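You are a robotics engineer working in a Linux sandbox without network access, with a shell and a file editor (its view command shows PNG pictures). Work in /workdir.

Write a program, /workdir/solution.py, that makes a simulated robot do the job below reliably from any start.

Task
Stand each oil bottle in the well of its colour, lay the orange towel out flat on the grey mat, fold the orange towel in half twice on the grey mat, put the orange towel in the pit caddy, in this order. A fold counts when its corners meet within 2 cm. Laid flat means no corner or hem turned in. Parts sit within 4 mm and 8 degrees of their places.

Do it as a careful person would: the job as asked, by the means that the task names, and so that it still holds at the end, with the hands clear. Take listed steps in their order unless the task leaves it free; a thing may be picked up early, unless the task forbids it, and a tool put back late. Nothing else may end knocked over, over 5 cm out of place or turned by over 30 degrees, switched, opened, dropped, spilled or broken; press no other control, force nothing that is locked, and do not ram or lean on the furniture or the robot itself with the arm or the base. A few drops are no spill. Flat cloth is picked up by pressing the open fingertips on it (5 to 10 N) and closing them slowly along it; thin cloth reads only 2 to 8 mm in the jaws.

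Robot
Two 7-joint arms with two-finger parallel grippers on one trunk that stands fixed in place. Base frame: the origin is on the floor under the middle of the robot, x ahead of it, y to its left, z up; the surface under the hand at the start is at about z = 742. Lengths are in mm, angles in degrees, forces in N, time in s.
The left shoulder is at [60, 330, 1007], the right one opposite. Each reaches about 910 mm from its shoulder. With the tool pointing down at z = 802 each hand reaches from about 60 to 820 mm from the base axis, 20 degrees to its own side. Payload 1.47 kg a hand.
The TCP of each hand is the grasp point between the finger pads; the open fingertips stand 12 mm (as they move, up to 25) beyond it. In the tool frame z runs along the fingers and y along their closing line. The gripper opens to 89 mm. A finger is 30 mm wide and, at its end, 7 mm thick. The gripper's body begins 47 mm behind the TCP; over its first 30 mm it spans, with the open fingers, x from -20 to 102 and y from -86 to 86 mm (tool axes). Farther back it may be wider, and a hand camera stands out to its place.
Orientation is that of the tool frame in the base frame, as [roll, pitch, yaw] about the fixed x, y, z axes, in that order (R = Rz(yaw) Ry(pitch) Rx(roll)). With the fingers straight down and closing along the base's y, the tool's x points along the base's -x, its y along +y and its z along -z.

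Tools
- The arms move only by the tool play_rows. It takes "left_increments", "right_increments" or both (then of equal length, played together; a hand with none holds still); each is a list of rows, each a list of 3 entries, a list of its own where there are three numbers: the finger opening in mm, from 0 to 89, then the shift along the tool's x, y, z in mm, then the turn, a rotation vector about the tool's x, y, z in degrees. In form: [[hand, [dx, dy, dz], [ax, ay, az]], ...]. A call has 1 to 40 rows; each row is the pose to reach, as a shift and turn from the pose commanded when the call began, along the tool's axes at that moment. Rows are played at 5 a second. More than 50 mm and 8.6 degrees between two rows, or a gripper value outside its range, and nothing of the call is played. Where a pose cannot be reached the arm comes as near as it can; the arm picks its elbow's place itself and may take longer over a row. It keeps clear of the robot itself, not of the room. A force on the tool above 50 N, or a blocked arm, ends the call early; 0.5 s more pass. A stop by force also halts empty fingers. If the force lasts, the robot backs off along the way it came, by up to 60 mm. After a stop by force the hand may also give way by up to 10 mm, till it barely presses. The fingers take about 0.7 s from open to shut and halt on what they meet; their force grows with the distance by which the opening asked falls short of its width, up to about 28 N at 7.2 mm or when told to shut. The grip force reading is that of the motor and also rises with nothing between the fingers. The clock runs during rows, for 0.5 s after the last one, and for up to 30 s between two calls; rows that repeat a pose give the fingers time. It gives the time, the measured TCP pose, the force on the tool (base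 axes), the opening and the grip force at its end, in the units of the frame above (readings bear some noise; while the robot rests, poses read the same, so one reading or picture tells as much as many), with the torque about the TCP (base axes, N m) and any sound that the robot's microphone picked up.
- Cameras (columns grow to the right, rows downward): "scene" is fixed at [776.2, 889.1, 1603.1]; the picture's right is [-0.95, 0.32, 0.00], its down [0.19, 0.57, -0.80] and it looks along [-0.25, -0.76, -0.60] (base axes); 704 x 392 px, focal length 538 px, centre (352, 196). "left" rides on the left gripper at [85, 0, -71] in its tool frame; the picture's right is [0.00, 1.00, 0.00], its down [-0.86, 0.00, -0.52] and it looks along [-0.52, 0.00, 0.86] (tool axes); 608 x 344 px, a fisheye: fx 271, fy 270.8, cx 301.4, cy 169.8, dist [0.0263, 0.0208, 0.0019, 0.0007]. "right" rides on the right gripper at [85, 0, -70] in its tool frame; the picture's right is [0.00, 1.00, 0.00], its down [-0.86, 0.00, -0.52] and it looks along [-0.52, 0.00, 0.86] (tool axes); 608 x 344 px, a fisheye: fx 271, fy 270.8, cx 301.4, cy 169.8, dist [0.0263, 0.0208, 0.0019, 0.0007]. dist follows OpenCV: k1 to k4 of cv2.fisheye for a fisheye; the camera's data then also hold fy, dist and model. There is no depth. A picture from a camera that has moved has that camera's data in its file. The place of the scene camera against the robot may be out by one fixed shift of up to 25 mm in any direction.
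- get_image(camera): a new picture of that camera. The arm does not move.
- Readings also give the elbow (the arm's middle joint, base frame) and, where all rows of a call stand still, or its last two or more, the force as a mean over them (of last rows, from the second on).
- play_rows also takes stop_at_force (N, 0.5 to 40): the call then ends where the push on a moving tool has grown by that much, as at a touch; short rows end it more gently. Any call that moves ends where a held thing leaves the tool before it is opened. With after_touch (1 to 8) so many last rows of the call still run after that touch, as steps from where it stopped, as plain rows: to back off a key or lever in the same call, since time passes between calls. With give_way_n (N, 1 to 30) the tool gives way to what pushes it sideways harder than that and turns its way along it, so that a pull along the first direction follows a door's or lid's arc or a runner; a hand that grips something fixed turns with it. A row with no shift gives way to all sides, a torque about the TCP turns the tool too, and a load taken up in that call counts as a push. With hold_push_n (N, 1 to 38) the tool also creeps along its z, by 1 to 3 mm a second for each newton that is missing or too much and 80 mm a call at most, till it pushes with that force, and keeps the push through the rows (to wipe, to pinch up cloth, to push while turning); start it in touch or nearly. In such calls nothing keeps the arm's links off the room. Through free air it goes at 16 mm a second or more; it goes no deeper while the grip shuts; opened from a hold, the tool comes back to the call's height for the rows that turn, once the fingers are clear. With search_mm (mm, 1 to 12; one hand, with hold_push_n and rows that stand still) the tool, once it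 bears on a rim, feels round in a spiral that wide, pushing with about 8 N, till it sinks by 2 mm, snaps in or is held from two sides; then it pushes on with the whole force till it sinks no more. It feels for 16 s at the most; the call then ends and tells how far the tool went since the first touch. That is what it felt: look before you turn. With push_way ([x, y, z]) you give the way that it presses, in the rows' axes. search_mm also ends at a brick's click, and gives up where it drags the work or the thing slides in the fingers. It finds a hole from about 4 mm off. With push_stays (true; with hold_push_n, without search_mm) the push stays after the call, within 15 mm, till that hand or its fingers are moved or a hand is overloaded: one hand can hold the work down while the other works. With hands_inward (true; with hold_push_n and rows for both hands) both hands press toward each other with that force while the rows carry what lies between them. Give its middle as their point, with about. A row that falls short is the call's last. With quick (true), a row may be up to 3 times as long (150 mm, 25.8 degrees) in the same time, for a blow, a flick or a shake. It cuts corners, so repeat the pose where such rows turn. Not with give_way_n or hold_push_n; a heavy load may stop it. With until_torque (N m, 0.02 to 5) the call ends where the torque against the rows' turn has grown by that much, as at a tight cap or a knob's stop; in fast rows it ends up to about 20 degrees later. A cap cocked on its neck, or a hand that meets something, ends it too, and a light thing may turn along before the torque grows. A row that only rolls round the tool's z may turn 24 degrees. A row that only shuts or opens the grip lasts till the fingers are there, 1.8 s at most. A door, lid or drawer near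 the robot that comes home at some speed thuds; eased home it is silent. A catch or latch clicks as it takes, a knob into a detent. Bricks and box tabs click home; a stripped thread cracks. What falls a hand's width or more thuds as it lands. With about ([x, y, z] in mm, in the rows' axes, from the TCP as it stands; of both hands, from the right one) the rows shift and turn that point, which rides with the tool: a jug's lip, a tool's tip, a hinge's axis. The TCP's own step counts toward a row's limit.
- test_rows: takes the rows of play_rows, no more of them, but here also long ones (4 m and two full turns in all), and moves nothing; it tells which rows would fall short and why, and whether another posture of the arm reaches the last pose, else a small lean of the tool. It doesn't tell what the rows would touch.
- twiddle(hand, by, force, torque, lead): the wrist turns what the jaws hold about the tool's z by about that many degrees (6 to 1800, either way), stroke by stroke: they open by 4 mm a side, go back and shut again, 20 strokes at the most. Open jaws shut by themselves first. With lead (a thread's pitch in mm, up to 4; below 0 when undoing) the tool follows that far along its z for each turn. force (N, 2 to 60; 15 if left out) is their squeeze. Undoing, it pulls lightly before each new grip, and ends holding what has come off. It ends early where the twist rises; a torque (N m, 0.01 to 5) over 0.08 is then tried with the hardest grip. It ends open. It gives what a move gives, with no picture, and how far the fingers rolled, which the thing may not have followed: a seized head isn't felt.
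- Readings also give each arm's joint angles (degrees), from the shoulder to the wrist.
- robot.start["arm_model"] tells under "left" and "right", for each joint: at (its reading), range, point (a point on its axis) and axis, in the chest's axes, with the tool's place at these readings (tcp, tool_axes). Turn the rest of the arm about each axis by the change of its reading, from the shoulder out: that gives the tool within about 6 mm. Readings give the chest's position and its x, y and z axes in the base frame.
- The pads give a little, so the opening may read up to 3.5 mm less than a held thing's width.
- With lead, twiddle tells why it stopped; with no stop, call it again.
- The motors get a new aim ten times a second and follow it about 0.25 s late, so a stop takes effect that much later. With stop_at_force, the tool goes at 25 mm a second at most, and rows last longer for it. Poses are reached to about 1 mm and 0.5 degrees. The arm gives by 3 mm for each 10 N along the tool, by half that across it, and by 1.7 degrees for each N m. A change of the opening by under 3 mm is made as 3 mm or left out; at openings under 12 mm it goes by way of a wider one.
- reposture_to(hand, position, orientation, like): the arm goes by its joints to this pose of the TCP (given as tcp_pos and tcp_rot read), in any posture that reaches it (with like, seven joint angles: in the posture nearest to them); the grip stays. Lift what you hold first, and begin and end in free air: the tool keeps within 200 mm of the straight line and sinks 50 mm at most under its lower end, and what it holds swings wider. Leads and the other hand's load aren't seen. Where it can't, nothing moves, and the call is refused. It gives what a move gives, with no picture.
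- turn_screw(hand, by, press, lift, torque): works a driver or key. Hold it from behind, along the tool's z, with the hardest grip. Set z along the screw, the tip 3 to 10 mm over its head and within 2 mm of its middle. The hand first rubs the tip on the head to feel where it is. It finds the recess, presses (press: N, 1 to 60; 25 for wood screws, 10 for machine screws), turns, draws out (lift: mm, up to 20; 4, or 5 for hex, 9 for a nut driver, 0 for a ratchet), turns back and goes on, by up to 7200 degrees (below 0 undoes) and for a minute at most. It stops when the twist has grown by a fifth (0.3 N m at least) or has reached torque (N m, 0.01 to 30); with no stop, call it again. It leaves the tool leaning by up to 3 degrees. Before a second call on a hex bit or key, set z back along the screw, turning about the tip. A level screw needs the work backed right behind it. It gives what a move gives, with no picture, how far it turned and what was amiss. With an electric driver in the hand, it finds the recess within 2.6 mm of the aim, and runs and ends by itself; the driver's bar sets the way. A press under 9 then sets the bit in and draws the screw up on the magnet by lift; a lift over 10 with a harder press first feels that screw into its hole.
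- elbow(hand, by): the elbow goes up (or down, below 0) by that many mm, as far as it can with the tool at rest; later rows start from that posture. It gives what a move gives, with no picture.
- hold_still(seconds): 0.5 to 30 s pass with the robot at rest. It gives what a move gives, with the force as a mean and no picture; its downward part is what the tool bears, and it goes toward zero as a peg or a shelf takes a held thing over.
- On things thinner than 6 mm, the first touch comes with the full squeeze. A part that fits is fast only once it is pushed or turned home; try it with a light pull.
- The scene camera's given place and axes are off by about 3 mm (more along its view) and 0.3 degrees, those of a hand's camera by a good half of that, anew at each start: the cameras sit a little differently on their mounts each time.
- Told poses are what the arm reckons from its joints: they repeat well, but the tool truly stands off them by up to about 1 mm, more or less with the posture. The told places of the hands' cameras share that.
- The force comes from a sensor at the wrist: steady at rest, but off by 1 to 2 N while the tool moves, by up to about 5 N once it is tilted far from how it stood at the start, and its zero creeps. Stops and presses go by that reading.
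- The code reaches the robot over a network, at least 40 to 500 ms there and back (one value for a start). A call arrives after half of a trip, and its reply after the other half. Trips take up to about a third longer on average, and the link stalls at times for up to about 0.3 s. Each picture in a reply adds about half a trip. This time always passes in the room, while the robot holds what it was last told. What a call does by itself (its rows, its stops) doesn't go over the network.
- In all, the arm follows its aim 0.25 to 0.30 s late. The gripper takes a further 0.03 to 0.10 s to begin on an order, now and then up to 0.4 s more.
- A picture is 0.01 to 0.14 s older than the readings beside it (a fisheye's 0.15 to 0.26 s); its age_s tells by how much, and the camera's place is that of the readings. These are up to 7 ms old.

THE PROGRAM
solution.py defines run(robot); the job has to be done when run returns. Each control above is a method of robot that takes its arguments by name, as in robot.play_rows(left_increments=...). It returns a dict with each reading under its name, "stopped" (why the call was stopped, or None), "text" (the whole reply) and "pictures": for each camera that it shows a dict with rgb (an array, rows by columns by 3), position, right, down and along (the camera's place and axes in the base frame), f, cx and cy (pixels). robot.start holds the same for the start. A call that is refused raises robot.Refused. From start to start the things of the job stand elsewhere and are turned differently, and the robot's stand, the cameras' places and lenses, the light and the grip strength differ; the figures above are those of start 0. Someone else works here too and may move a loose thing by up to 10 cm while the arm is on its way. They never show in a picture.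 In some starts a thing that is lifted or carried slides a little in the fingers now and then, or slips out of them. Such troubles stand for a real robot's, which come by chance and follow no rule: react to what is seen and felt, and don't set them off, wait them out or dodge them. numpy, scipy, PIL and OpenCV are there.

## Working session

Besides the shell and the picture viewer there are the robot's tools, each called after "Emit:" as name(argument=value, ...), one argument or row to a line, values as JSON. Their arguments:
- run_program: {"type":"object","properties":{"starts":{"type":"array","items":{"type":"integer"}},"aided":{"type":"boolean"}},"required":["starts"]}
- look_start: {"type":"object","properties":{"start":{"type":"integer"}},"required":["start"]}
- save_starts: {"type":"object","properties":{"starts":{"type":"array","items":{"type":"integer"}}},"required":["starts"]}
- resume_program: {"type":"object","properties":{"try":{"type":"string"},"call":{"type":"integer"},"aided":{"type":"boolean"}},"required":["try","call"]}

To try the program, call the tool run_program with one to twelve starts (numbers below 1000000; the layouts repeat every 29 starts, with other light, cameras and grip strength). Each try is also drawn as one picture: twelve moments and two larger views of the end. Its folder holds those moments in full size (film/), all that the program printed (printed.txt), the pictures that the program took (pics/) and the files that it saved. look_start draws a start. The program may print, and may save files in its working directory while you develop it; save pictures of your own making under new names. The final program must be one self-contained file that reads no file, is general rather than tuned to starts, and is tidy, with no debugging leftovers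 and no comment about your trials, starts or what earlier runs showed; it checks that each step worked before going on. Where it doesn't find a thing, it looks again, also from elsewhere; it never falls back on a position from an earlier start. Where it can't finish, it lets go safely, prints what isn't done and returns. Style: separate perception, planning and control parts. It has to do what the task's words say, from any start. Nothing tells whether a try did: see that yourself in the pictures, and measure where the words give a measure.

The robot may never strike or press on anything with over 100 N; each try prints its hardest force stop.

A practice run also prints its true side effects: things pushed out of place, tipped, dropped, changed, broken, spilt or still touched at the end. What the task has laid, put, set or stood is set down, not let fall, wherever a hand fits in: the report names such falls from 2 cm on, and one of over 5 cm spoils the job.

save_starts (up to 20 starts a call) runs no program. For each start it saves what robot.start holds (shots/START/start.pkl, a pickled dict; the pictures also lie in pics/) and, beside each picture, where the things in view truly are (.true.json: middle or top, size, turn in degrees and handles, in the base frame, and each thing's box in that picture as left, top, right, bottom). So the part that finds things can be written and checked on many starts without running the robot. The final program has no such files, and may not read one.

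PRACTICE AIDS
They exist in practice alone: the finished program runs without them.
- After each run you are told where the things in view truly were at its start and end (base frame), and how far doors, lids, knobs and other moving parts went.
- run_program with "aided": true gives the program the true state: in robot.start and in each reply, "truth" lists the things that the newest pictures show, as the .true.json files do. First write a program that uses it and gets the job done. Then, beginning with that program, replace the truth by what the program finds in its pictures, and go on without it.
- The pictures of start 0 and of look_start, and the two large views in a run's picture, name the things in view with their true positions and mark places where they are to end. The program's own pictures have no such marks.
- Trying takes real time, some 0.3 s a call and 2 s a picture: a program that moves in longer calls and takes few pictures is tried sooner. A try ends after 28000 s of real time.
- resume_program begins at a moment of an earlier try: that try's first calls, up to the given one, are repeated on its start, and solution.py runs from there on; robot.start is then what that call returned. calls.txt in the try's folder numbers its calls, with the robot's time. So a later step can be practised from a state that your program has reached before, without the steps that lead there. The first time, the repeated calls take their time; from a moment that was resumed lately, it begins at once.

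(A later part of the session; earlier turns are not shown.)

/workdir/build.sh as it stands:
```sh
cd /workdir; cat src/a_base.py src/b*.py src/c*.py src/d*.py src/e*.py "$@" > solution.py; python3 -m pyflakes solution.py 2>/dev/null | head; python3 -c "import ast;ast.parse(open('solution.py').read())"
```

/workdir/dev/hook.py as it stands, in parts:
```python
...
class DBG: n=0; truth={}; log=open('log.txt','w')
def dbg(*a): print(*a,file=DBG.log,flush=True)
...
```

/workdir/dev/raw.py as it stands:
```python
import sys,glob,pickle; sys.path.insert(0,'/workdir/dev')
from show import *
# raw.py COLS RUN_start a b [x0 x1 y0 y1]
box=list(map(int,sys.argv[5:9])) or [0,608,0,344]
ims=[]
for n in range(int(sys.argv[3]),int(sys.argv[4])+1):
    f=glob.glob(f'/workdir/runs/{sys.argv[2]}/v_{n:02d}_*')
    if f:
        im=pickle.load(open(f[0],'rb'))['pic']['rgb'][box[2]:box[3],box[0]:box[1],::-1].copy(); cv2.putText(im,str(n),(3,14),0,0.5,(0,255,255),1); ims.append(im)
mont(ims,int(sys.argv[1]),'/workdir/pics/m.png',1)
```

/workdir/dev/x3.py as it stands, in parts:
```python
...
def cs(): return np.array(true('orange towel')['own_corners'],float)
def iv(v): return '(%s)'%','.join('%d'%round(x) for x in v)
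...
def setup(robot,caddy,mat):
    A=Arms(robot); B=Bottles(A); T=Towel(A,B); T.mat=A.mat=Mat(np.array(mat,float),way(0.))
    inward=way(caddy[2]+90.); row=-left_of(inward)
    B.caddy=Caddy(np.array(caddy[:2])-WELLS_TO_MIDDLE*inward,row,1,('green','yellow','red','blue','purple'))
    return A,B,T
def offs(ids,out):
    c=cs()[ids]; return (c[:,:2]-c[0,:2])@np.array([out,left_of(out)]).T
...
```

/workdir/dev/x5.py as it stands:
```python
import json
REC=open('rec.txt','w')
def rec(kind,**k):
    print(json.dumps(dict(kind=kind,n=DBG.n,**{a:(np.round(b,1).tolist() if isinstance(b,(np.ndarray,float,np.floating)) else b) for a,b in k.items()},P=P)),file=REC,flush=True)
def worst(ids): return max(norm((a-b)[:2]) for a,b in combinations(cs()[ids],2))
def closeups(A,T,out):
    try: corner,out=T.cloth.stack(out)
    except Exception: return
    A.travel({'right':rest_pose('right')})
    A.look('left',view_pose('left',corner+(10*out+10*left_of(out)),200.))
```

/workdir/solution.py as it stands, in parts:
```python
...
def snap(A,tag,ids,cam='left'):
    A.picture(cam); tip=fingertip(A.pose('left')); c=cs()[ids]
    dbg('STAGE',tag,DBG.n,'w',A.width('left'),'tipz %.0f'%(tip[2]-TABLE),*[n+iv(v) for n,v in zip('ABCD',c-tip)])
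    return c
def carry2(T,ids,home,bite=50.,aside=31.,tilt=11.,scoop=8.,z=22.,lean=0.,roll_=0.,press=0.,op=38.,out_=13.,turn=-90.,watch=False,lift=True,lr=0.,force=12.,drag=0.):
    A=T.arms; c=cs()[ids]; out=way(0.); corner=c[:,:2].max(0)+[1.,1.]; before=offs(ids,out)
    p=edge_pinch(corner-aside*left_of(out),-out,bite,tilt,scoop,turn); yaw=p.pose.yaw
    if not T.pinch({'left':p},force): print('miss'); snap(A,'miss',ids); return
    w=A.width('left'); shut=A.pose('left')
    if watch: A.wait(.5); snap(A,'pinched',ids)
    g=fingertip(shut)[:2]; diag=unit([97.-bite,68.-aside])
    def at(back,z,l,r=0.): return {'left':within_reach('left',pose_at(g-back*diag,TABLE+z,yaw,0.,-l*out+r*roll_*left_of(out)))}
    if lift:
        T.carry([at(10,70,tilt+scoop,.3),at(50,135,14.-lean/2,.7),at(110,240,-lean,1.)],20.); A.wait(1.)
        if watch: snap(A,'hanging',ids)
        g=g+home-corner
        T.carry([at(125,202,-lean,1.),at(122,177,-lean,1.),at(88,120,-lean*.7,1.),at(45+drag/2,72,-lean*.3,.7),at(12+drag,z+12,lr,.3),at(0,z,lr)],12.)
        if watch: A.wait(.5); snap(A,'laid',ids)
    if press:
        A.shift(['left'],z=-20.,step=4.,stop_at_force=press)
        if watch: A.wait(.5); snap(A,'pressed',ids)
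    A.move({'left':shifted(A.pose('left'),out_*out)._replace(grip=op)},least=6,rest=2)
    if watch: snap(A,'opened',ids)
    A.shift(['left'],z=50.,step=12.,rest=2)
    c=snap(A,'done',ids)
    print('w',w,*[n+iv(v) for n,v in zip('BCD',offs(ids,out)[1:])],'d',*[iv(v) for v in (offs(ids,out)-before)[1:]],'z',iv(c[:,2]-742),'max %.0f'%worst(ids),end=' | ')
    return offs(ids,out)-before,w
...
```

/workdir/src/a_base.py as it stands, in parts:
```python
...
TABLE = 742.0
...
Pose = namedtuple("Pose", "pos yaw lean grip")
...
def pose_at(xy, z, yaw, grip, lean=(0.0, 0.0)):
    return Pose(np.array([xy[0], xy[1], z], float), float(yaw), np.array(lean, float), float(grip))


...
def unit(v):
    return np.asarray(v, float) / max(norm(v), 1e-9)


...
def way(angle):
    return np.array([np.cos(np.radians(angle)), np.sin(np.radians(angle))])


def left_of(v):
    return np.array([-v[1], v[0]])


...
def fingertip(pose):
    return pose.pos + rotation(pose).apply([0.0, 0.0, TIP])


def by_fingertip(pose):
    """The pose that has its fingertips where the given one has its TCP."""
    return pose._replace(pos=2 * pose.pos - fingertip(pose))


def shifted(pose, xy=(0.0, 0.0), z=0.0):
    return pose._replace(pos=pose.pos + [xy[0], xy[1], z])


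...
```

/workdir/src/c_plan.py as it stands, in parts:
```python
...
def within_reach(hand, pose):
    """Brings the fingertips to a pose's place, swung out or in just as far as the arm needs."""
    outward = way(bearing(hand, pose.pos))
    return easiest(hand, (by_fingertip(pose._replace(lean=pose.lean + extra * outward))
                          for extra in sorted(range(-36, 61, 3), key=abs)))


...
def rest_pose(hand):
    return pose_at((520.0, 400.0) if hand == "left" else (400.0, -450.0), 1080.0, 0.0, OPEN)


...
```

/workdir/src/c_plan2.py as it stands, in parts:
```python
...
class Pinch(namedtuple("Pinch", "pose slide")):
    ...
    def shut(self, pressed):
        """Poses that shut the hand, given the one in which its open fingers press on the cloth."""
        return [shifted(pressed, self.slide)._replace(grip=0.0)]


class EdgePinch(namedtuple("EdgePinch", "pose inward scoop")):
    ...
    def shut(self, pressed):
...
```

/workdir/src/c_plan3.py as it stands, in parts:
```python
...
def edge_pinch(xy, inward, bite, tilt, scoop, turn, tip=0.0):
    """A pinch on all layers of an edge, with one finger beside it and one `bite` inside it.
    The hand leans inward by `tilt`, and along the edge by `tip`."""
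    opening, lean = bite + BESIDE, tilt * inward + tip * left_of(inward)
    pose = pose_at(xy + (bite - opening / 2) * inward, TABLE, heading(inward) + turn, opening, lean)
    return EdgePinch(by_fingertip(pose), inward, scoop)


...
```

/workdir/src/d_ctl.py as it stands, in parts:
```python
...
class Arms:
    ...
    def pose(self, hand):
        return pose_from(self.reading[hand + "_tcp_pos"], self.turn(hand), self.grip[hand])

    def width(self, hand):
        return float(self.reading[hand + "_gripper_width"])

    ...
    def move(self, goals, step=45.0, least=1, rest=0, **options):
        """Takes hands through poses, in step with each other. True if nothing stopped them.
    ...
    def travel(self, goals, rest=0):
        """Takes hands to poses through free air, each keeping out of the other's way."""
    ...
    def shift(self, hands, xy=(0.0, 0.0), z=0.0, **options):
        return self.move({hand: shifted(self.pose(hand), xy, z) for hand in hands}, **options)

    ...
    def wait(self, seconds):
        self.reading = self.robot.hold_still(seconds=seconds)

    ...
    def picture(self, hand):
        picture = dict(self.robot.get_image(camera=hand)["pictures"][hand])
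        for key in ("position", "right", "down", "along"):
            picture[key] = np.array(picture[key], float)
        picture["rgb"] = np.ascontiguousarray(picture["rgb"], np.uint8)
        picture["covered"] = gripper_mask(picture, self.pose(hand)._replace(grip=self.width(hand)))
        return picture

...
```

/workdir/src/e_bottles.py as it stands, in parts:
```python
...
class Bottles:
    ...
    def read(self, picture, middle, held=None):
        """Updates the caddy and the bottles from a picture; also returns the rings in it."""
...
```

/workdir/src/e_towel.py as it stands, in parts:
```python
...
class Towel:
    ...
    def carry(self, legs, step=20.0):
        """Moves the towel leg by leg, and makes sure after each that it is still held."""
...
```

Emit:
resume_program(
  try="075_start114",
  call=228,
  aided=true,
)

```text
start 114: the program ran to its end; ended at 581 s after 63 calls; force stops 0; side effects: pit towel is still touched; picture: runs/077_start114/film.png
truly, at the start (base frame, mm): pit caddy middle [672.0, 86.0, 760.0], turned -92.0 degrees; green capped oil middle [618.0, 31.0, 791.0], turned -92.0 degrees; yellow capped oil middle [621.0, 143.0, 791.0], turned -92.0 degrees; red capped oil middle [669.0, 58.0, 791.0], turned -92.0 degrees; blue capped oil middle [620.0, 87.0, 791.0], turned -92.0 degrees; purple capped oil middle [670.0, 114.0, 791.0], turned -92.0 degrees; orange towel middle [297.0, 151.0, 760.0], its own corners [[326.0, 100.0, 743.0], [367.0, 228.0, 747.0], [297.0, 242.0, 751.0], [388.0, 66.0, 743.0]], 29% lying open; grey mat top [465.0, -255.0, 741.0], turned 90.0 degrees; pit caddy top [692.0, 85.0, 744.0], turned 88.0 degrees; red tape gun middle [624.0, 302.0, 769.0], turned 10.0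 degrees; brown spares carton right bottom flap middle [499.0, 465.0, 744.0], turned to -0.0 degrees (shut 90.0, open 0.0); brown spares carton back bottom flap middle [495.0, 495.0, 751.0], turned to 0.0 degrees (shut 90.0, open 0.0); brown spares carton right wall middle [582.0, 465.0, 744.0], turned to 2.0 degrees (shut 90.0, open 0.0); brown spares carton back wall middle [582.0, 495.0, 751.0], turned to 178.0 degrees (shut 90.0, open 0.0); brown spares carton back top flap middle [668.0, 495.0, 751.0], turned to 0.0 degrees (shut 90.0, open 0.0)
truly, at the end (base frame, mm): pit caddy middle [672.0, 86.0, 760.0], turned -92.0 degrees; green capped oil middle [560.0, 160.0, 791.0], turned -92.0 degrees; yellow capped oil middle [558.0, 125.0, 791.0], turned -92.0 degrees; red capped oil middle [557.0, 89.0, 791.0], turned -92.0 degrees; blue capped oil middle [556.0, 53.0, 791.0], turned -92.0 degrees; purple capped oil middle [556.0, 18.0, 791.0], turned -92.0 degrees; orange towel middle [414.0, -192.0, 765.0], its own corners [[443.0, -117.0, 810.0], [464.0, -123.0, 769.0], [450.0, -99.0, 783.0], [444.0, -100.0, 797.0]], 22% lying open; grey mat top [465.0, -255.0, 741.0], turned 90.0 degrees; pit caddy top [692.0, 85.0, 744.0], turned 88.0 degrees; folded club t-shirt middle [345.0, -605.0, 771.0], turned -89.0 degrees; folded club t-shirt middle [355.0, -601.0, 750.0], turned -91.0 degrees; teal club t-shirt middle [636.0, -600.0, 766.0], its own corners (two of the hem, then the upper outer ends) [[644.0, -583.0, 741.0], [586.0, -617.0, 741.0], [549.0, -639.0, 745.0], [709.0, -534.0, 741.0]], the middle of its top edge [521.0, -601.0, 741.0], 24% lying open
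truly, parts that move: brown spares carton right bottom flap turns from 90 (shut) to 0 (open) degrees: -0 at the start, -0 to -0 on the way, -0 at the end; brown spares carton back bottom flap turns from 90 (shut) to 0 (open) degrees: 0 at the start, 0 to 0 on the way, 0 at the end; brown spares carton right wall turns from 90 (shut) to 0 (open) degrees: 2 at the start, 2 to 2 on the way, 2 at the end; brown spares carton back wall turns from 90 (shut) to 0 (open) degrees: 178 at the start, 178 to 178 on the way, 178 at the end; brown spares carton back top flap turns from 90 (shut) to 0 (open) degrees: 0 at the start, 0 to 0 on the way, 0 at the end; brown spares carton front bottom flap turns from 90 (shut) to 0 (open) degrees: 0 at the start, 0 to 0 on the way, 0 at the end
w 12.1 B(3,14) C(13,8) D(12,-10) d (-1,3) (12,-1) (16,-3) z (2,3,14,19) max 26 | w 16.4 B(6,21) C(13,21) D(17,5) d (3,7) (0,13) (5,15) z (3,7,16,23) max 25 | w 15.2 B(-14,23) C(-20,22) D(-21,5) d (-20,2) (-33,1) (-38,0) z (27,41,55,68) max 30 |
```

```bash
cd /workdir; grep STAGE runs/077_start114/log.txt; python3 dev/raw.py 5 077_start114 2 14 180 430 90 290
```

```text
STAGE pinched 2 w 12.1 tipz 10 A(5,18,-3) B(10,28,8) C(11,21,36) D(6,14,31)
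STAGE hanging 3 w 10.5 tipz 241 A(5,17,-2) B(6,28,9) C(-1,21,38) D(-4,13,30)
STAGE laid 4 w 10.5 tipz 24 A(6,18,-2) B(6,28,10) C(-1,22,38) D(-3,14,31)
STAGE opened 5 w 38.2 tipz 22 A(21,15,-9) B(18,30,8) C(3,28,33) D(0,17,33)
STAGE done 6 w 37.8 tipz 72 A(15,26,-70) B(18,40,-69) C(28,34,-58) D(27,16,-53)
STAGE pinched 7 w 16.4 tipz 7 A(6,14,-2) B(11,33,7) C(13,28,18) D(18,14,35)
STAGE hanging 8 w 14.4 tipz 241 A(4,14,0) B(7,33,10) C(5,28,20) D(5,14,39)
STAGE laid 9 w 14.4 tipz 22 A(5,14,1) B(7,34,11) C(6,28,21) D(6,14,40)
STAGE opened 10 w 49.5 tipz 22 A(6,3,-20) B(14,32,7) C(19,28,24) D(15,13,40)
STAGE done 11 w 49.5 tipz 72 A(16,6,-69) B(22,27,-65) C(29,27,-56) D(33,11,-49)
STAGE pinched 12 w 15.2 tipz 8 A(6,12,-2) B(13,34,18) C(15,32,26) D(14,23,31)
STAGE opened 13 w 38.6 tipz 4 A(5,12,-2) B(11,36,13) C(13,34,26) D(12,24,30)
STAGE done 14 w 37.8 tipz 50 A(20,11,-23) B(6,34,-9) C(0,33,5) D(-1,16,18)
```

View /workdir/pics/m.png

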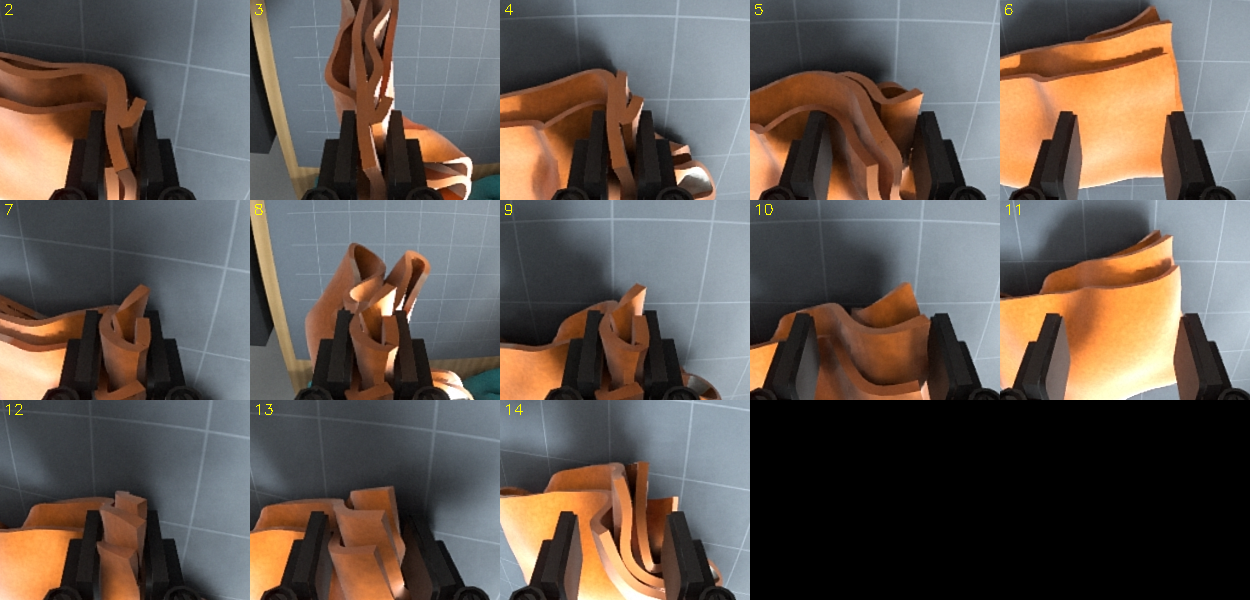

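```bash
cd /workdir && for r in 057 058 059 060 061 062 063 064 065 066 067 068 069 070 071; do for d in runs/${r}_*; do echo "== $d"; cut -c1-170 $d/printed.txt | head -9; done; done
```

```text
== runs/057_start1
[2] 196x264 [[443.0, -93.0], [454.0, -91.0], [455.0, -348.0], [443.0, -348.0]]
2.0 (-25, -30) (0, 10) [4] 197x266 A(-1,10) B(-1,10) C(7,9) D(7,8)
4.0 (-25, -30) (0, -10) [6] 197x263 A(1,-4) B(1,-5) C(0,0) D(0,0)
2.0 (-25, -60) (-8, 0) [8] 196x264 A(-3,1) B(-3,2) C(0,0) D(0,1)
2.0 (-60, -130) (-8, 8) [10] 196x265 A(-5,6) B(-5,5) C(-1,12) D(-1,10)
5.0 (-60, -130) (-8, 8) [12] 197x264 A(-8,9) B(-8,9) C(-3,10) D(-3,10)
== runs/058_start1
Pair(yaws={'left': -89.74177700868846, 'right': -90.24099160813259}, span=208.06607926117795, out=2.4415152086360763, slant=0.0)
(0, 0) BA (9,-2) CD (12,-2)
(55, 0) BA (3,6) CD (12,6)
(55, 55) BA (7,2) CD (9,2)
(0, 55) BA (8,0) CD (14,0)
(30, -20) BA (5,6) CD (11,7)
(55, 0) BA (4,8) CD (10,9)
(0, 0) BA (5,6) CD (8,7)
free BA (4,6) CD (8,6)
== runs/059_start4
(-75,-202,41) C (-21,-240,43) D (5,-214,66)
(-72,-175,79) C (-18,-211,86) D (7,-180,104)
(-71,-133,99) C (-15,-167,111) D (7,-104,123)
(-72,-87,93) C (-7,-110,105) D (8,-56,111)
(-70,-57,70) C (-5,-76,83) D (9,-23,82)
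(-71,-44,55) C (-4,-60,68) D (7,-7,62)
(-71,-47,39) C (-3,-59,48) D (0,0,47)
(-71,-50,26) C (-4,-66,35) D (-7,1,45)
== runs/060_start4
(-72,-132,99) C (-12,-159,114) D (-13,-74,103)
(-72,-87,92) C (-3,-97,102) D (-15,-29,78)
(-72,-56,64) C (-2,-61,75) D (-7,-9,41)
(-71,-47,42) C (-3,-52,58) D (-1,-6,24)
(-71,-49,26) C (-7,-52,50) D (0,-6,20)
(-72,-54,32) C (-3,-55,51) D (1,-7,20)
(-73,-10,44) C (-4,-16,23) D (3,-7,19)
(-73,10,104) C (-4,-16,23) D (3,-7,19)
[10] 193x145 B(-6,12) C(-4,-16) D(3,-7) max 28
== runs/061_start4
0.01 12.0 40.0 w 7.6
20.0 12.0 40.0 w 7.2
15.0 25.0 40.0 w 7.6
20.0 16.0 30.0 w 55.6
Traceback (most recent call last):
== runs/062_start4
w 7.6
(-62,-133,102) C (10,-122,126) D (-9,-152,124)
(-62,-88,97) C (-4,-44,92) D (-6,-97,119)
(-62,-54,70) C (-1,-14,58) D (-5,-60,91)
(-61,-46,48) C (8,-14,49) D (-6,-56,70)
(-62,-50,26) C (4,-16,36) D (-8,-65,48)
(-61,-57,32) C (6,-15,30) D (-2,-49,51)
(-62,-12,44) C (11,-13,20) D (-2,-21,21)
[16] 198x148 B(-6,12) C(11,-13) D(-2,-21) max 33
== runs/063_start4
w 9.2
(4,0,6) A(73,109,2) B(66,121,5) C(87,-103,2) D(70,-114,3)
(-4,0,64) A(80,77,2) B(76,90,5) C(86,-66,2) D(71,-82,2)
(0,0,161) A(69,16,42) B(74,33,51) C(73,-17,58) D(68,-10,42)
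(1,110,150) A(72,125,32) B(77,141,41) C(75,93,47) D(70,101,31)
(1,85,105) A(72,98,2) B(76,126,4) C(74,48,6) D(69,85,2)
(0,40,55) A(76,86,6) B(75,133,2) C(75,38,4) D(70,81,2)
(0,0,25) A(75,84,10) B(73,111,6) C(75,38,3) D(70,80,2)
(1,-8,16) A(77,83,7) B(79,97,8) C(75,36,3) D(71,80,2)
== runs/064_start1
[2] 197x264 A(73,125) B(84,127) C(85,-130) D(73,-130)
w 11.5
hang A(55,7,35) B(76,34,61) C(66,-22,40) D(57,-19,36)
  hang A(55,5,34) B(76,34,60) C(66,-21,39) D(56,-18,35)
(0, 0, 80) A(58,121,17) B(82,106,13) C(70,97,2) D(63,109,3)
  hang A(39,20,31) B(69,5,63) C(37,-8,25) D(33,1,28)
(50, 50, 80) A(62,124,19) B(93,87,11) C(59,99,3) D(64,115,2)
  hang A(29,26,27) B(77,20,68) C(33,-5,27) D(21,8,24)
(50, 50, 30) A(47,133,12) B(92,84,2) C(48,85,2) D(46,126,2)
== runs/065_start1
[2] 197x264 A(73,125) B(84,127) C(85,-130) D(73,-130)
z 4.3 -> 5.3 w 11.2
shut A(77,93,4) B(88,94,8) C(85,-99,7) D(73,-99,3) 11.2
hang A(72,24,62) B(86,44,77) C(86,-17,68) D(77,-14,63) 10.8
  hang A(73,26,65) B(88,43,79) C(87,-14,70) D(79,-11,64) 10.8
(0, 0, 80) A(80,96,11) B(92,96,15) C(89,67,3) D(81,85,2) 11.2
  hang A(72,16,60) B(85,9,76) C(63,-26,49) D(64,-7,53) 10.8
(50, 50, 80) A(85,94,17) B(99,79,16) C(86,73,2) D(83,87,2) 10.8
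  hang A(76,15,59) B(82,11,73) C(64,-23,49) D(63,-9,53) 9.6
== runs/066_start1
w 12.8
(-83,-227,5) C (6,-256,18) D (-4,-253,13)
(-90,-216,19) C (-5,-252,27) D (-15,-252,10)
(-87,-213,40) C (0,-243,46) D (-5,-244,32)
(-88,-191,52) C (2,-209,72) D (-5,-218,60)
(-86,-152,58) C (-3,-106,43) D (-10,-129,38)
(-84,-92,56) C (3,-57,37) D (-8,-73,33)
(-84,-36,51) C (5,-3,38) D (-6,-18,33)
(-85,-33,34) C (2,1,25) D (-6,-17,23)
== runs/067_start1
12.4 [3] 197x229 B(11,2) C(5,17) D(27,-185) max 203
7.6 [5] 194x221 B(19,5) C(8,18) D(-77,-211) max 244 A at (92,53) z (8,11,33,3)
== runs/068_start1
9.6 [3] 196x145 B(11,2) C(7,20) D(-1,-1) max 22
9.2 [5] 189x221 B(58,187) C(56,204) D(50,181) max 211 A at (52,-141) z (5,23,30,32)
== runs/069_start1
9.6 [3] 196x145 B(11,2) C(7,20) D(-1,-1) max 22
(22.0, 88.0, 0.0, -25.0) w 8.8 z-0 B(6,3) C(12,15) D(-1,1) max 19 | w 8.8 hang (307,314,325,338) | [7] 189x137 B(16,3) C(28,10) D(25,-8) max 30
(22.0, 88.0, 0.0, 0.0) w 10.3 z-1 B(8,7) C(18,15) D(9,0) max 23 | w 10.3 hang (309,318,323,336) | [11] 188x136 B(23,11) C(37,17) D(35,1) max 41
== runs/070_start1
10.0 [3] 195x144 B(11,2) C(6,20) D(-1,-1) max 22
(180.0, 30.0, 76.0, 9.0, 12.0, 0.0, 12.0, -90.0) w 16.1 z9 w 15.1 hang (240,246,257,281) | [8] 196x144 B(30,5) C(38,20) D(36,-5) max 43
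(180.0, 30.0, 76.0, 9.0, 6.0, -15.0, 12.0, -90.0) w 18.8 z9 w 17.2 hang (241,243,248,258) | [13] 193x146 B(27,2) C(44,13) D(45,-14) max 47
(135.0, 0.0, 79.0, 9.0, 12.0, 0.0, 12.0, 90.0) w 12.4 z8 w 11.5 hang (239,240,243,296) | [18] 192x144 B(20,-5) C(30,6) D(35,-19) max 40
== runs/071_start1
10.3 [3] 196x145 B(11,2) C(6,21) D(-1,0) max 22
(180.0, 30.0, 70.0, 9.0, 12.0, -15.0, 40.0, -25.0, 70.0, 3) w 14.8 z8 [8] 192x145 B(-2,8) C(-5,27) D(-11,2) max 27
(180.0, 30.0, 70.0, 9.0, 12.0, 0.0, 45.0, 0.0, 70.0, 3) w 15.6 z8 [13] 188x154 B(20,7) C(6,31) D(1,6) max 32
(180.0, 30.0, 70.0, 9.0, 12.0, -25.0, 28.0, -40.0, 70.0, 3) w 15.6 z8 [18] 207x150 B(4,16) C(-20,55) D(-26,30) max 59
```

```bash
cd /workdir && cat > dev/x6.py <<'E'
import os,fcntl,json
def pop_job():
    with open('/workdir/dev/queue.txt','r+') as f:
        fcntl.flock(f,fcntl.LOCK_EX); L=f.read().splitlines(); f.seek(0); f.truncate(); f.write('\n'.join(L[1:])+'\n')
    return eval(L[0])
def note(*a):
    with open('/workdir/dev/carry.log','a') as f: print(os.getcwd().split('/')[-1],*a,file=f)
def snap(A,tag,ids,cam='left'):
    A.picture(cam); tip=fingertip(A.pose('left')); c=cs()[ids]
    dbg('STAGE',tag,DBG.n,'w',A.width('left'),'tipz %.0f'%(tip[2]-TABLE),*[n+iv(v) for n,v in zip('ABCD',c-tip)])
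    return c
def carry2(T,ids,home,**k):
    q=dict(bite=50.,aside=31.,tilt=11.,scoop=8.,z=22.,lean=0.,roll_=0.,press=0.,op=38.,turn=-90.,watch=False,lift=True,lr=0.,force=12.,drag=0.,grip=0.,stroke=0.,sz=26.); q.update(k)
    globals().update({'_'+a:b for a,b in q.items()})
    A=T.arms; c=cs()[ids]; out=way(0.); corner=c[:,:2].max(0)+[1.,1.]; before=offs(ids,out)
    p=edge_pinch(corner-_aside*left_of(out),-out,_bite,_tilt,_scoop,_turn); yaw=p.pose.yaw
    A.move({'left':shifted(p.pose,z=60.)._replace(grip=p.pose.grip)})
    A.move({'left':shifted(p.pose,z=24.)},step=18.)
    A.move({'left':shifted(p.pose,z=-12.)},step=5.,stop_at_force=2.5)
    A.move({'left':A.pose('left')},least=5,hold_push_n=_force)
    sh=p.shut(A.pose('left')); sh[-1]=sh[-1]._replace(grip=_grip)
    A.move({'left':sh},least=5,hold_push_n=_force)
    w=A.width('left'); shut=A.pose('left')
    if _watch: A.wait(.5); snap(A,'pinched',ids)
    g=fingertip(shut)[:2]; diag=unit([97.-_bite,68.-_aside])
    def at(back,z,l,r=0.): return within_reach('left',pose_at(g-back*diag,TABLE+z,yaw,_grip,-l*out+r*_roll_*left_of(out)))
    if _lift:
        A.move({'left':[at(10,70,_tilt+_scoop,.3),at(50,135,14.-_lean/2,.7),at(110,240,-_lean,1.)]},step=20.,rest=4)
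        if _watch: snap(A,'hanging',ids)
        g=g+home-corner
        A.move({'left':[at(125,202,-_lean,1.),at(122,177,-_lean,1.),at(88,120,-_lean*.7,1.),at(45+_drag/2,72,-_lean*.3,.7),at(12+_drag,_z+12,_lr,.3),at(0,_z,_lr)]},step=12.)
    else: A.move({'left':at(0,_z,_lr)},least=3)
    def half(gap):
        l,u=gap/2*way(_lr); return np.array([*(-l*out),u])
    if _press:
        A.shift(['left'],z=-22.,step=4.,stop_at_force=2.)
        if _watch: A.wait(.5); snap(A,'pressed',ids)
    p0=A.pose('left'); inner=fingertip(p0)+half(A.width('left'))
    o=dict(hold_push_n=_press) if _press else {}
    A.move({'left':by_fingertip(Pose(inner-half(_op),p0.yaw,p0.lean,_op))},least=int(_op/6),rest=3,**o)
    if _watch: snap(A,'opened',ids)
    if _stroke:
        p0=A.pose('left'); p0=shifted(p0,z=TABLE+_sz+13*(_op/89)**3-(fingertip(p0)+half(_op))[2])
        A.move({'left':[p0,shifted(p0,_stroke*out)]},step=8.)
    A.shift(['left'],z=50.,step=12.,rest=2)
    c=snap(A,'done',ids)
    note(k,'w',w,*[n+iv(v) for n,v in zip('BCD',offs(ids,out)[1:])],'d',*[iv(v) for v in (offs(ids,out)-before)[1:]],'z',iv(c[:,2]-742),'max %.0f'%worst(ids),'pic',DBG.n)
E
cat > dev/e78.py <<'E'
def run(robot):
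    A,B,T=setup(robot,(672,86,-92),(465,-255))
    A.picture('right'); ids=[1,2,3,0]
    home=np.array([480.,-95.])
    A.travel({'right':rest_pose('right'),'left':pose_at((450,-120),900,90.,60.)})
    for k in pop_job():
        if worst(ids)>45 or cs()[:,2].max()>790: break
        carry2(T,ids,home,**k)
E
cat > dev/queue.txt <<'E'
[dict(press=5.,op=72.,watch=True)]+[dict(press=5.,op=72.)]*4
[dict(press=5.,op=72.,grip=12.,watch=True)]+[dict(press=5.,op=72.,grip=12.)]*4
[dict(op=72.,z=28.,watch=True)]+[dict(op=72.,z=28.)]*4
E
sh build.sh dev/x3.py dev/x5.py dev/x6.py dev/e78.py dev/hook.py
```

```text
(no output)
```

Emit:
resume_program(
  try="075_start114",
  call=228,
  aided=true,
)

```text
start 114: the program ran to its end; ended at 631 s after 66 calls; force stops 0; side effects: none; picture: runs/078_start114/film.png
truly, at the start (base frame, mm): pit caddy middle [672.0, 86.0, 760.0], turned -92.0 degrees; green capped oil middle [618.0, 31.0, 791.0], turned -92.0 degrees; yellow capped oil middle [621.0, 143.0, 791.0], turned -92.0 degrees; red capped oil middle [669.0, 58.0, 791.0], turned -92.0 degrees; blue capped oil middle [620.0, 87.0, 791.0], turned -92.0 degrees; purple capped oil middle [670.0, 114.0, 791.0], turned -92.0 degrees; orange towel middle [297.0, 151.0, 760.0], its own corners [[326.0, 100.0, 743.0], [367.0, 228.0, 747.0], [297.0, 242.0, 751.0], [388.0, 66.0, 743.0]], 29% lying open; grey mat top [465.0, -255.0, 741.0], turned 90.0 degrees; pit caddy top [692.0, 85.0, 744.0], turned 88.0 degrees; red tape gun middle [624.0, 302.0, 769.0], turned 10.0 degrees; brown spares carton right bottom flap middle [499.0, 465.0, 744.0], turned to -0.0 degrees (shut 90.0, open 0.0); brown spares carton back bottom flap middle [495.0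, 495.0, 751.0], turned to 0.0 degrees (shut 90.0, open 0.0); brown spares carton right wall middle [582.0, 465.0, 744.0], turned to 2.0 degrees (shut 90.0, open 0.0); brown spares carton back wall middle [582.0, 495.0, 751.0], turned to 178.0 degrees (shut 90.0, open 0.0); brown spares carton back top flap middle [668.0, 495.0, 751.0], turned to 0.0 degrees (shut 90.0, open 0.0)
truly, at the end (base frame, mm): pit caddy middle [672.0, 86.0, 760.0], turned -92.0 degrees; green capped oil middle [560.0, 160.0, 791.0], turned -92.0 degrees; yellow capped oil middle [558.0, 125.0, 791.0], turned -92.0 degrees; red capped oil middle [557.0, 89.0, 791.0], turned -92.0 degrees; blue capped oil middle [556.0, 53.0, 791.0], turned -92.0 degrees; purple capped oil middle [556.0, 18.0, 791.0], turned -92.0 degrees; orange towel middle [423.0, -190.0, 758.0], its own corners [[451.0, -99.0, 750.0], [489.0, -135.0, 747.0], [491.0, -102.0, 749.0], [466.0, -93.0, 749.0]], 25% lying open; grey mat top [465.0, -255.0, 741.0], turned 90.0 degrees; pit caddy top [692.0, 85.0, 744.0], turned 88.0 degrees; folded club t-shirt middle [345.0, -605.0, 771.0], turned -89.0 degrees; folded club t-shirt middle [355.0, -601.0, 750.0], turned -91.0 degrees; teal club t-shirt middle [636.0, -600.0, 766.0], its own corners (two of the hem, then the upper outer ends) [[644.0, -583.0, 741.0], [586.0, -617.0, 741.0], [549.0, -639.0, 745.0], [709.0, -534.0, 741.0]], the middle of its top edge [521.0, -601.0, 741.0], 24% lying open
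truly, parts that move: brown spares carton right bottom flap turns from 90 (shut) to 0 (open) degrees: -0 at the start, -0 to -0 on the way, -0 at the end; brown spares carton back bottom flap turns from 90 (shut) to 0 (open) degrees: 0 at the start, 0 to 0 on the way, 0 at the end; brown spares carton right wall turns from 90 (shut) to 0 (open) degrees: 2 at the start, 2 to 2 on the way, 2 at the end; brown spares carton back wall turns from 90 (shut) to 0 (open) degrees: 178 at the start, 178 to 178 on the way, 178 at the end; brown spares carton back top flap turns from 90 (shut) to 0 (open) degrees: 0 at the start, 0 to 0 on the way, 0 at the end; brown spares carton front bottom flap turns from 90 (shut) to 0 (open) degrees: 0 at the start, 0 to 0 on the way, 0 at the end; brown spares carton left bottom flap turns from 90 (shut) to 0 (open) degrees: 0 at the start, 0 to 0 on the way, 0 at the end; brown spares carton left wall turns from 90 (shut) to 0 (open) degrees: 2 at the start, 2 to 2 on the way, 2 at the end
```

Emit:
resume_program(
  try="075_start114",
  call=228,
  aided=true,
)

```text
start 114: the program ran to its end; ended at 630 s after 66 calls; force stops 0; side effects: none; picture: runs/079_start114/film.png
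truly, at the start (base frame, mm): pit caddy middle [672.0, 86.0, 760.0], turned -92.0 degrees; green capped oil middle [618.0, 31.0, 791.0], turned -92.0 degrees; yellow capped oil middle [621.0, 143.0, 791.0], turned -92.0 degrees; red capped oil middle [669.0, 58.0, 791.0], turned -92.0 degrees; blue capped oil middle [620.0, 87.0, 791.0], turned -92.0 degrees; purple capped oil middle [670.0, 114.0, 791.0], turned -92.0 degrees; orange towel middle [297.0, 151.0, 760.0], its own corners [[326.0, 100.0, 743.0], [367.0, 228.0, 747.0], [297.0, 242.0, 751.0], [388.0, 66.0, 743.0]], 29% lying open; grey mat top [465.0, -255.0, 741.0], turned 90.0 degrees; pit caddy top [692.0, 85.0, 744.0], turned 88.0 degrees; red tape gun middle [624.0, 302.0, 769.0], turned 10.0 degrees; brown spares carton right bottom flap middle [499.0, 465.0, 744.0], turned to -0.0 degrees (shut 90.0, open 0.0); brown spares carton back bottom flap middle [495.0, 495.0, 751.0], turned to 0.0 degrees (shut 90.0, open 0.0); brown spares carton right wall middle [582.0, 465.0, 744.0], turned to 2.0 degrees (shut 90.0, open 0.0); brown spares carton back wall middle [582.0, 495.0, 751.0], turned to 178.0 degrees (shut 90.0, open 0.0); brown spares carton back top flap middle [668.0, 495.0, 751.0], turned to 0.0 degrees (shut 90.0, open 0.0)
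truly, at the end (base frame, mm): pit caddy middle [672.0, 86.0, 760.0], turned -92.0 degrees; green capped oil middle [560.0, 160.0, 791.0], turned -92.0 degrees; yellow capped oil middle [558.0, 125.0, 791.0], turned -92.0 degrees; red capped oil middle [557.0, 89.0, 791.0], turned -92.0 degrees; blue capped oil middle [556.0, 53.0, 791.0], turned -92.0 degrees; purple capped oil middle [556.0, 18.0, 791.0], turned -92.0 degrees; orange towel middle [416.0, -188.0, 758.0], its own corners [[470.0, -109.0, 775.0], [476.0, -112.0, 744.0], [480.0, -101.0, 754.0], [466.0, -96.0, 768.0]], 25% lying open; grey mat top [465.0, -255.0, 741.0], turned 90.0 degrees; pit caddy top [692.0, 85.0, 744.0], turned 88.0 degrees; folded club t-shirt middle [345.0, -605.0, 771.0], turned -89.0 degrees; folded club t-shirt middle [355.0, -601.0, 750.0], turned -91.0 degrees; teal club t-shirt middle [636.0, -600.0, 766.0], its own corners (two of the hem, then the upper outer ends) [[644.0, -583.0, 741.0], [586.0, -617.0, 741.0], [549.0, -639.0, 745.0], [709.0, -534.0, 741.0]], the middle of its top edge [521.0, -601.0, 741.0], 24% lying open
truly, parts that move: brown spares carton right bottom flap turns from 90 (shut) to 0 (open) degrees: -0 at the start, -0 to -0 on the way, -0 at the end; brown spares carton back bottom flap turns from 90 (shut) to 0 (open) degrees: 0 at the start, 0 to 0 on the way, 0 at the end; brown spares carton right wall turns from 90 (shut) to 0 (open) degrees: 2 at the start, 2 to 2 on the way, 2 at the end; brown spares carton back wall turns from 90 (shut) to 0 (open) degrees: 178 at the start, 178 to 178 on the way, 178 at the end; brown spares carton back top flap turns from 90 (shut) to 0 (open) degrees: 0 at the start, 0 to 0 on the way, 0 at the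 end; brown spares carton front bottom flap turns from 90 (shut) to 0 (open) degrees: 0 at the start, 0 to 0 on the way, 0 at the end; brown spares carton left bottom flap turns from 90 (shut) to 0 (open) degrees: 0 at the start, 0 to 0 on the way, 0 at the end; brown spares carton left wall turns from 90 (shut) to 0 (open) degrees: 2 at the start, 2 to 2 on the way, 2 at the end
```

```bash
cd /workdir; cat dev/carry.log; grep -h STAGE runs/078_start114/log.txt runs/079_start114/log.txt | grep -v done; stat -c '%y %n' runs/07[89]*/solution.py runs/07[89]*/log.txt
```

```text
078_start114 {'press': 5.0, 'op': 72.0, 'watch': True} w 11.7 B(4,17) C(7,19) D(4,3) d (0,6) (6,10) (8,10) z (2,2,19,26) max 20 pic 6
078_start114 {'press': 5.0, 'op': 72.0} w 12.1 B(1,27) C(-2,27) D(-6,13) d (-3,10) (-9,8) (-10,10) z (2,2,10,18) max 27 pic 7
078_start114 {'press': 5.0, 'op': 72.0} w 12.5 B(2,27) C(-4,30) D(-13,20) d (1,0) (-2,3) (-7,7) z (2,2,18,24) max 30 pic 8
078_start114 {'press': 5.0, 'op': 72.0} w 13.7 B(6,27) C(-6,34) D(-18,28) d (4,0) (-2,4) (-5,8) z (2,2,11,16) max 35 pic 9
078_start114 {'press': 5.0, 'op': 72.0} w 13.3 B(2,33) C(-23,42) D(-38,36) d (-4,6) (-17,8) (-20,8) z (5,7,7,8) max 52 pic 10
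079_start114 {'press': 5.0, 'op': 72.0, 'grip': 12.0, 'watch': True} w 16.0 B(6,11) C(5,11) D(4,-3) d (2,0) (4,2) (8,4) z (2,2,19,24) max 14 pic 6
079_start114 {'press': 5.0, 'op': 72.0, 'grip': 12.0} w 16.0 B(7,7) C(-4,10) D(-3,-3) d (1,-4) (-9,-1) (-7,0) z (2,3,22,27) max 14 pic 7
079_start114 {'press': 5.0, 'op': 72.0, 'grip': 12.0} w 15.2 B(5,5) C(-1,8) D(5,-8) d (-2,-2) (3,-2) (8,-5) z (2,6,15,22) max 17 pic 8
079_start114 {'press': 5.0, 'op': 72.0, 'grip': 12.0} w 17.2 B(5,4) C(-4,8) D(0,-6) d (0,-1) (-3,0) (-5,2) z (2,8,23,29) max 15 pic 9
079_start114 {'press': 5.0, 'op': 72.0, 'grip': 12.0} w 17.2 B(4,11) C(-10,16) D(-6,3) d (-1,7) (-6,8) (-6,9) z (2,12,26,33) max 19 pic 10
STAGE pinched 2 w 11.7 tipz 10 A(5,19,-3) B(11,28,8) C(13,20,35) D(6,14,31)
STAGE hanging 3 w 10.1 tipz 232 A(6,18,-2) B(7,27,9) C(2,20,37) D(-3,13,30)
STAGE pressed 4 w 10.1 tipz 23 A(5,18,-2) B(6,28,9) C(1,21,37) D(-4,14,31)
STAGE opened 5 w 72.2 tipz 17 A(1,18,-13) B(5,35,-12) C(6,38,10) D(2,22,16)
STAGE pinched 2 w 16.0 tipz 8 A(6,18,-4) B(13,28,8) C(9,21,37) D(4,14,32)
STAGE hanging 3 w 13.7 tipz 232 A(8,18,-2) B(9,29,12) C(-1,21,39) D(-4,14,32)
STAGE pressed 4 w 13.3 tipz 21 A(8,17,-4) B(9,29,10) C(-1,21,38) D(-4,14,31)
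STAGE opened 5 w 72.5 tipz 9 A(3,23,-7) B(7,33,-6) C(5,35,18) D(2,21,21)
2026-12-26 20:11:54.558576298 +0000 runs/078_start114/solution.py
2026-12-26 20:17:25.809553297 +0000 runs/079_start114/solution.py
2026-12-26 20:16:51.925296611 +0000 runs/078_start114/log.txt
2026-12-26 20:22:21.663937168 +0000 runs/079_start114/log.txt
```

```bash
cd /workdir && sed 's/ q\[[^]]*\] e\[[^]]*\]//' runs/079_start114/log.txt | cut -c1-130 | sed -n '4,36p'; python3 dev/raw.py 5 079_start114 2 10 150 400 60 260
```

```text
   . 485.6 play l1 [449.4, -121.2, 900.2] F[-0.6, 0.1, -0.3] w59.3/0.0 r1 [400.1, -451.5, 1079.9] F[-0.1, 0.2, 0.4] w88.9/0.1 q[29
   . 487.6 repo r0 [400.3, -451.6, 1079.4] F[-0.2, 0.1, 0.4] w88.9/0.1   
   . 488.9 play l2 [464.7, -113.7, 826.6] F[-0.6, 0.2, -0.6] w59.3/0.1   
   . 490.3 play l3 [465.1, -114.5, 791.0] F[-0.7, 0.2, 0.2] w59.3/0.1   
   . 492.4 play l8 [465.7, -114.0, 770.7] F[-0.9, 0.0, 2.3] w59.7/0.4 {'stop_at_force': 2.5} stopped in row 7 (left hand): the for
   . 494.2 play l5 [466.4, -114.4, 768.1] F[-1.1, 1.9, 11.5] w60.8/4.5 {'hold_push_n': 12.0}  
   . 497.1 play l10 [448.6, -115.1, 774.0] F[2.9, 0.1, 11.2] w16.0/12.5 {'hold_push_n': 12.0}  
   . 498.3 hold {'seconds': 0.5}  
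pic 2 left [[445, -101, 782], [447, -97, 746], [454, -87, 758], [450, -94, 787]] 0.25
STAGE pinched 2 w 16.0 tipz 8 A(6,18,-4) B(13,28,8) C(9,21,37) D(4,14,32)
   . 503.4 play l19 [350.6, -182.7, 999.4] F[-0.8, 0.0, -0.8] w13.7/4.6   
   !! off left [-3.7, 0.6, -7.6] 0.9 stretch 572 roll 150
pic 3 left [[346, -169, 1006], [358, -165, 972], [359, -154, 986], [349, -162, 1013]] 0.1
STAGE hanging 3 w 13.7 tipz 232 A(8,18,-2) B(9,29,12) C(-1,21,39) D(-4,14,32)
   . 509.8 play l26 [441.0, -128.2, 790.0] F[-1.0, -0.7, 1.5] w13.7/5.1   
   . 511.1 play l6 [441.4, -128.4, 787.9] F[-0.8, -0.5, 1.8] w13.7/5.5 {'stop_at_force': 2.0} stopped in row 3 (left hand): the fo
   . 512.4 hold {'seconds': 0.5}  
pic 4 left [[437, -115, 794], [449, -112, 759], [450, -100, 773], [440, -108, 801]] 0.24
STAGE pressed 4 w 13.3 tipz 21 A(8,17,-4) B(9,29,10) C(-1,21,38) D(-4,14,31)
   . 516.6 play l15 [470.1, -128.8, 776.0] F[-1.5, 0.4, 3.6] w72.5/1.7 {'hold_push_n': 5.0}  
pic 5 left [[472, -108, 772], [473, -106, 744], [477, -96, 745], [475, -94, 769]] 0.26
STAGE opened 5 w 72.5 tipz 9 A(3,23,-7) B(7,33,-6) C(5,35,18) D(2,21,21)
   . 519.3 play l7 [469.8, -128.3, 824.6] F[-0.6, 0.5, 0.1] w71.8/0.0   
pic 6 left [[477, -107, 766], [473, -104, 744], [479, -93, 744], [478, -93, 761]] 0.26
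STAGE done 6 w 71.8 tipz 58 A(3,24,-56) B(9,35,-56) C(8,35,-39) D(7,21,-34)
   . 521.0 play l2 [464.6, -123.3, 826.8] F[-0.6, 0.1, 0.1] w58.9/0.0   
   . 522.4 play l3 [464.1, -123.0, 790.0] F[-1.0, 0.2, -0.4] w59.3/0.1   
   . 524.4 play l8 [464.1, -123.2, 773.9] F[-0.6, 0.5, 1.9] w59.3/0.4 {'stop_at_force': 2.5} stopped in row 6 (left hand): the for
   . 526.2 play l5 [463.4, -123.8, 768.9] F[-0.7, 2.1, 10.8] w60.5/3.5 {'hold_push_n': 12.0}  
   . 529.0 play l10 [445.9, -124.4, 775.5] F[2.1, -0.2, 10.1] w16.0/11.1 {'hold_push_n': 12.0}  
   . 533.6 play l19 [348.8, -193.5, 999.5] F[-0.8, -0.1, -0.8] w15.2/8.1   
   . 539.4 play l25 [437.9, -127.5, 789.9] F[-0.7, -0.6, 0.4] w15.2/8.8   
   . 540.8 play l6 [439.1, -127.7, 785.0] F[-0.8, -0.6, 1.2] w15.2/8.0 {'stop_at_force': 2.0} stopped in row 3 (left hand): the fo
```

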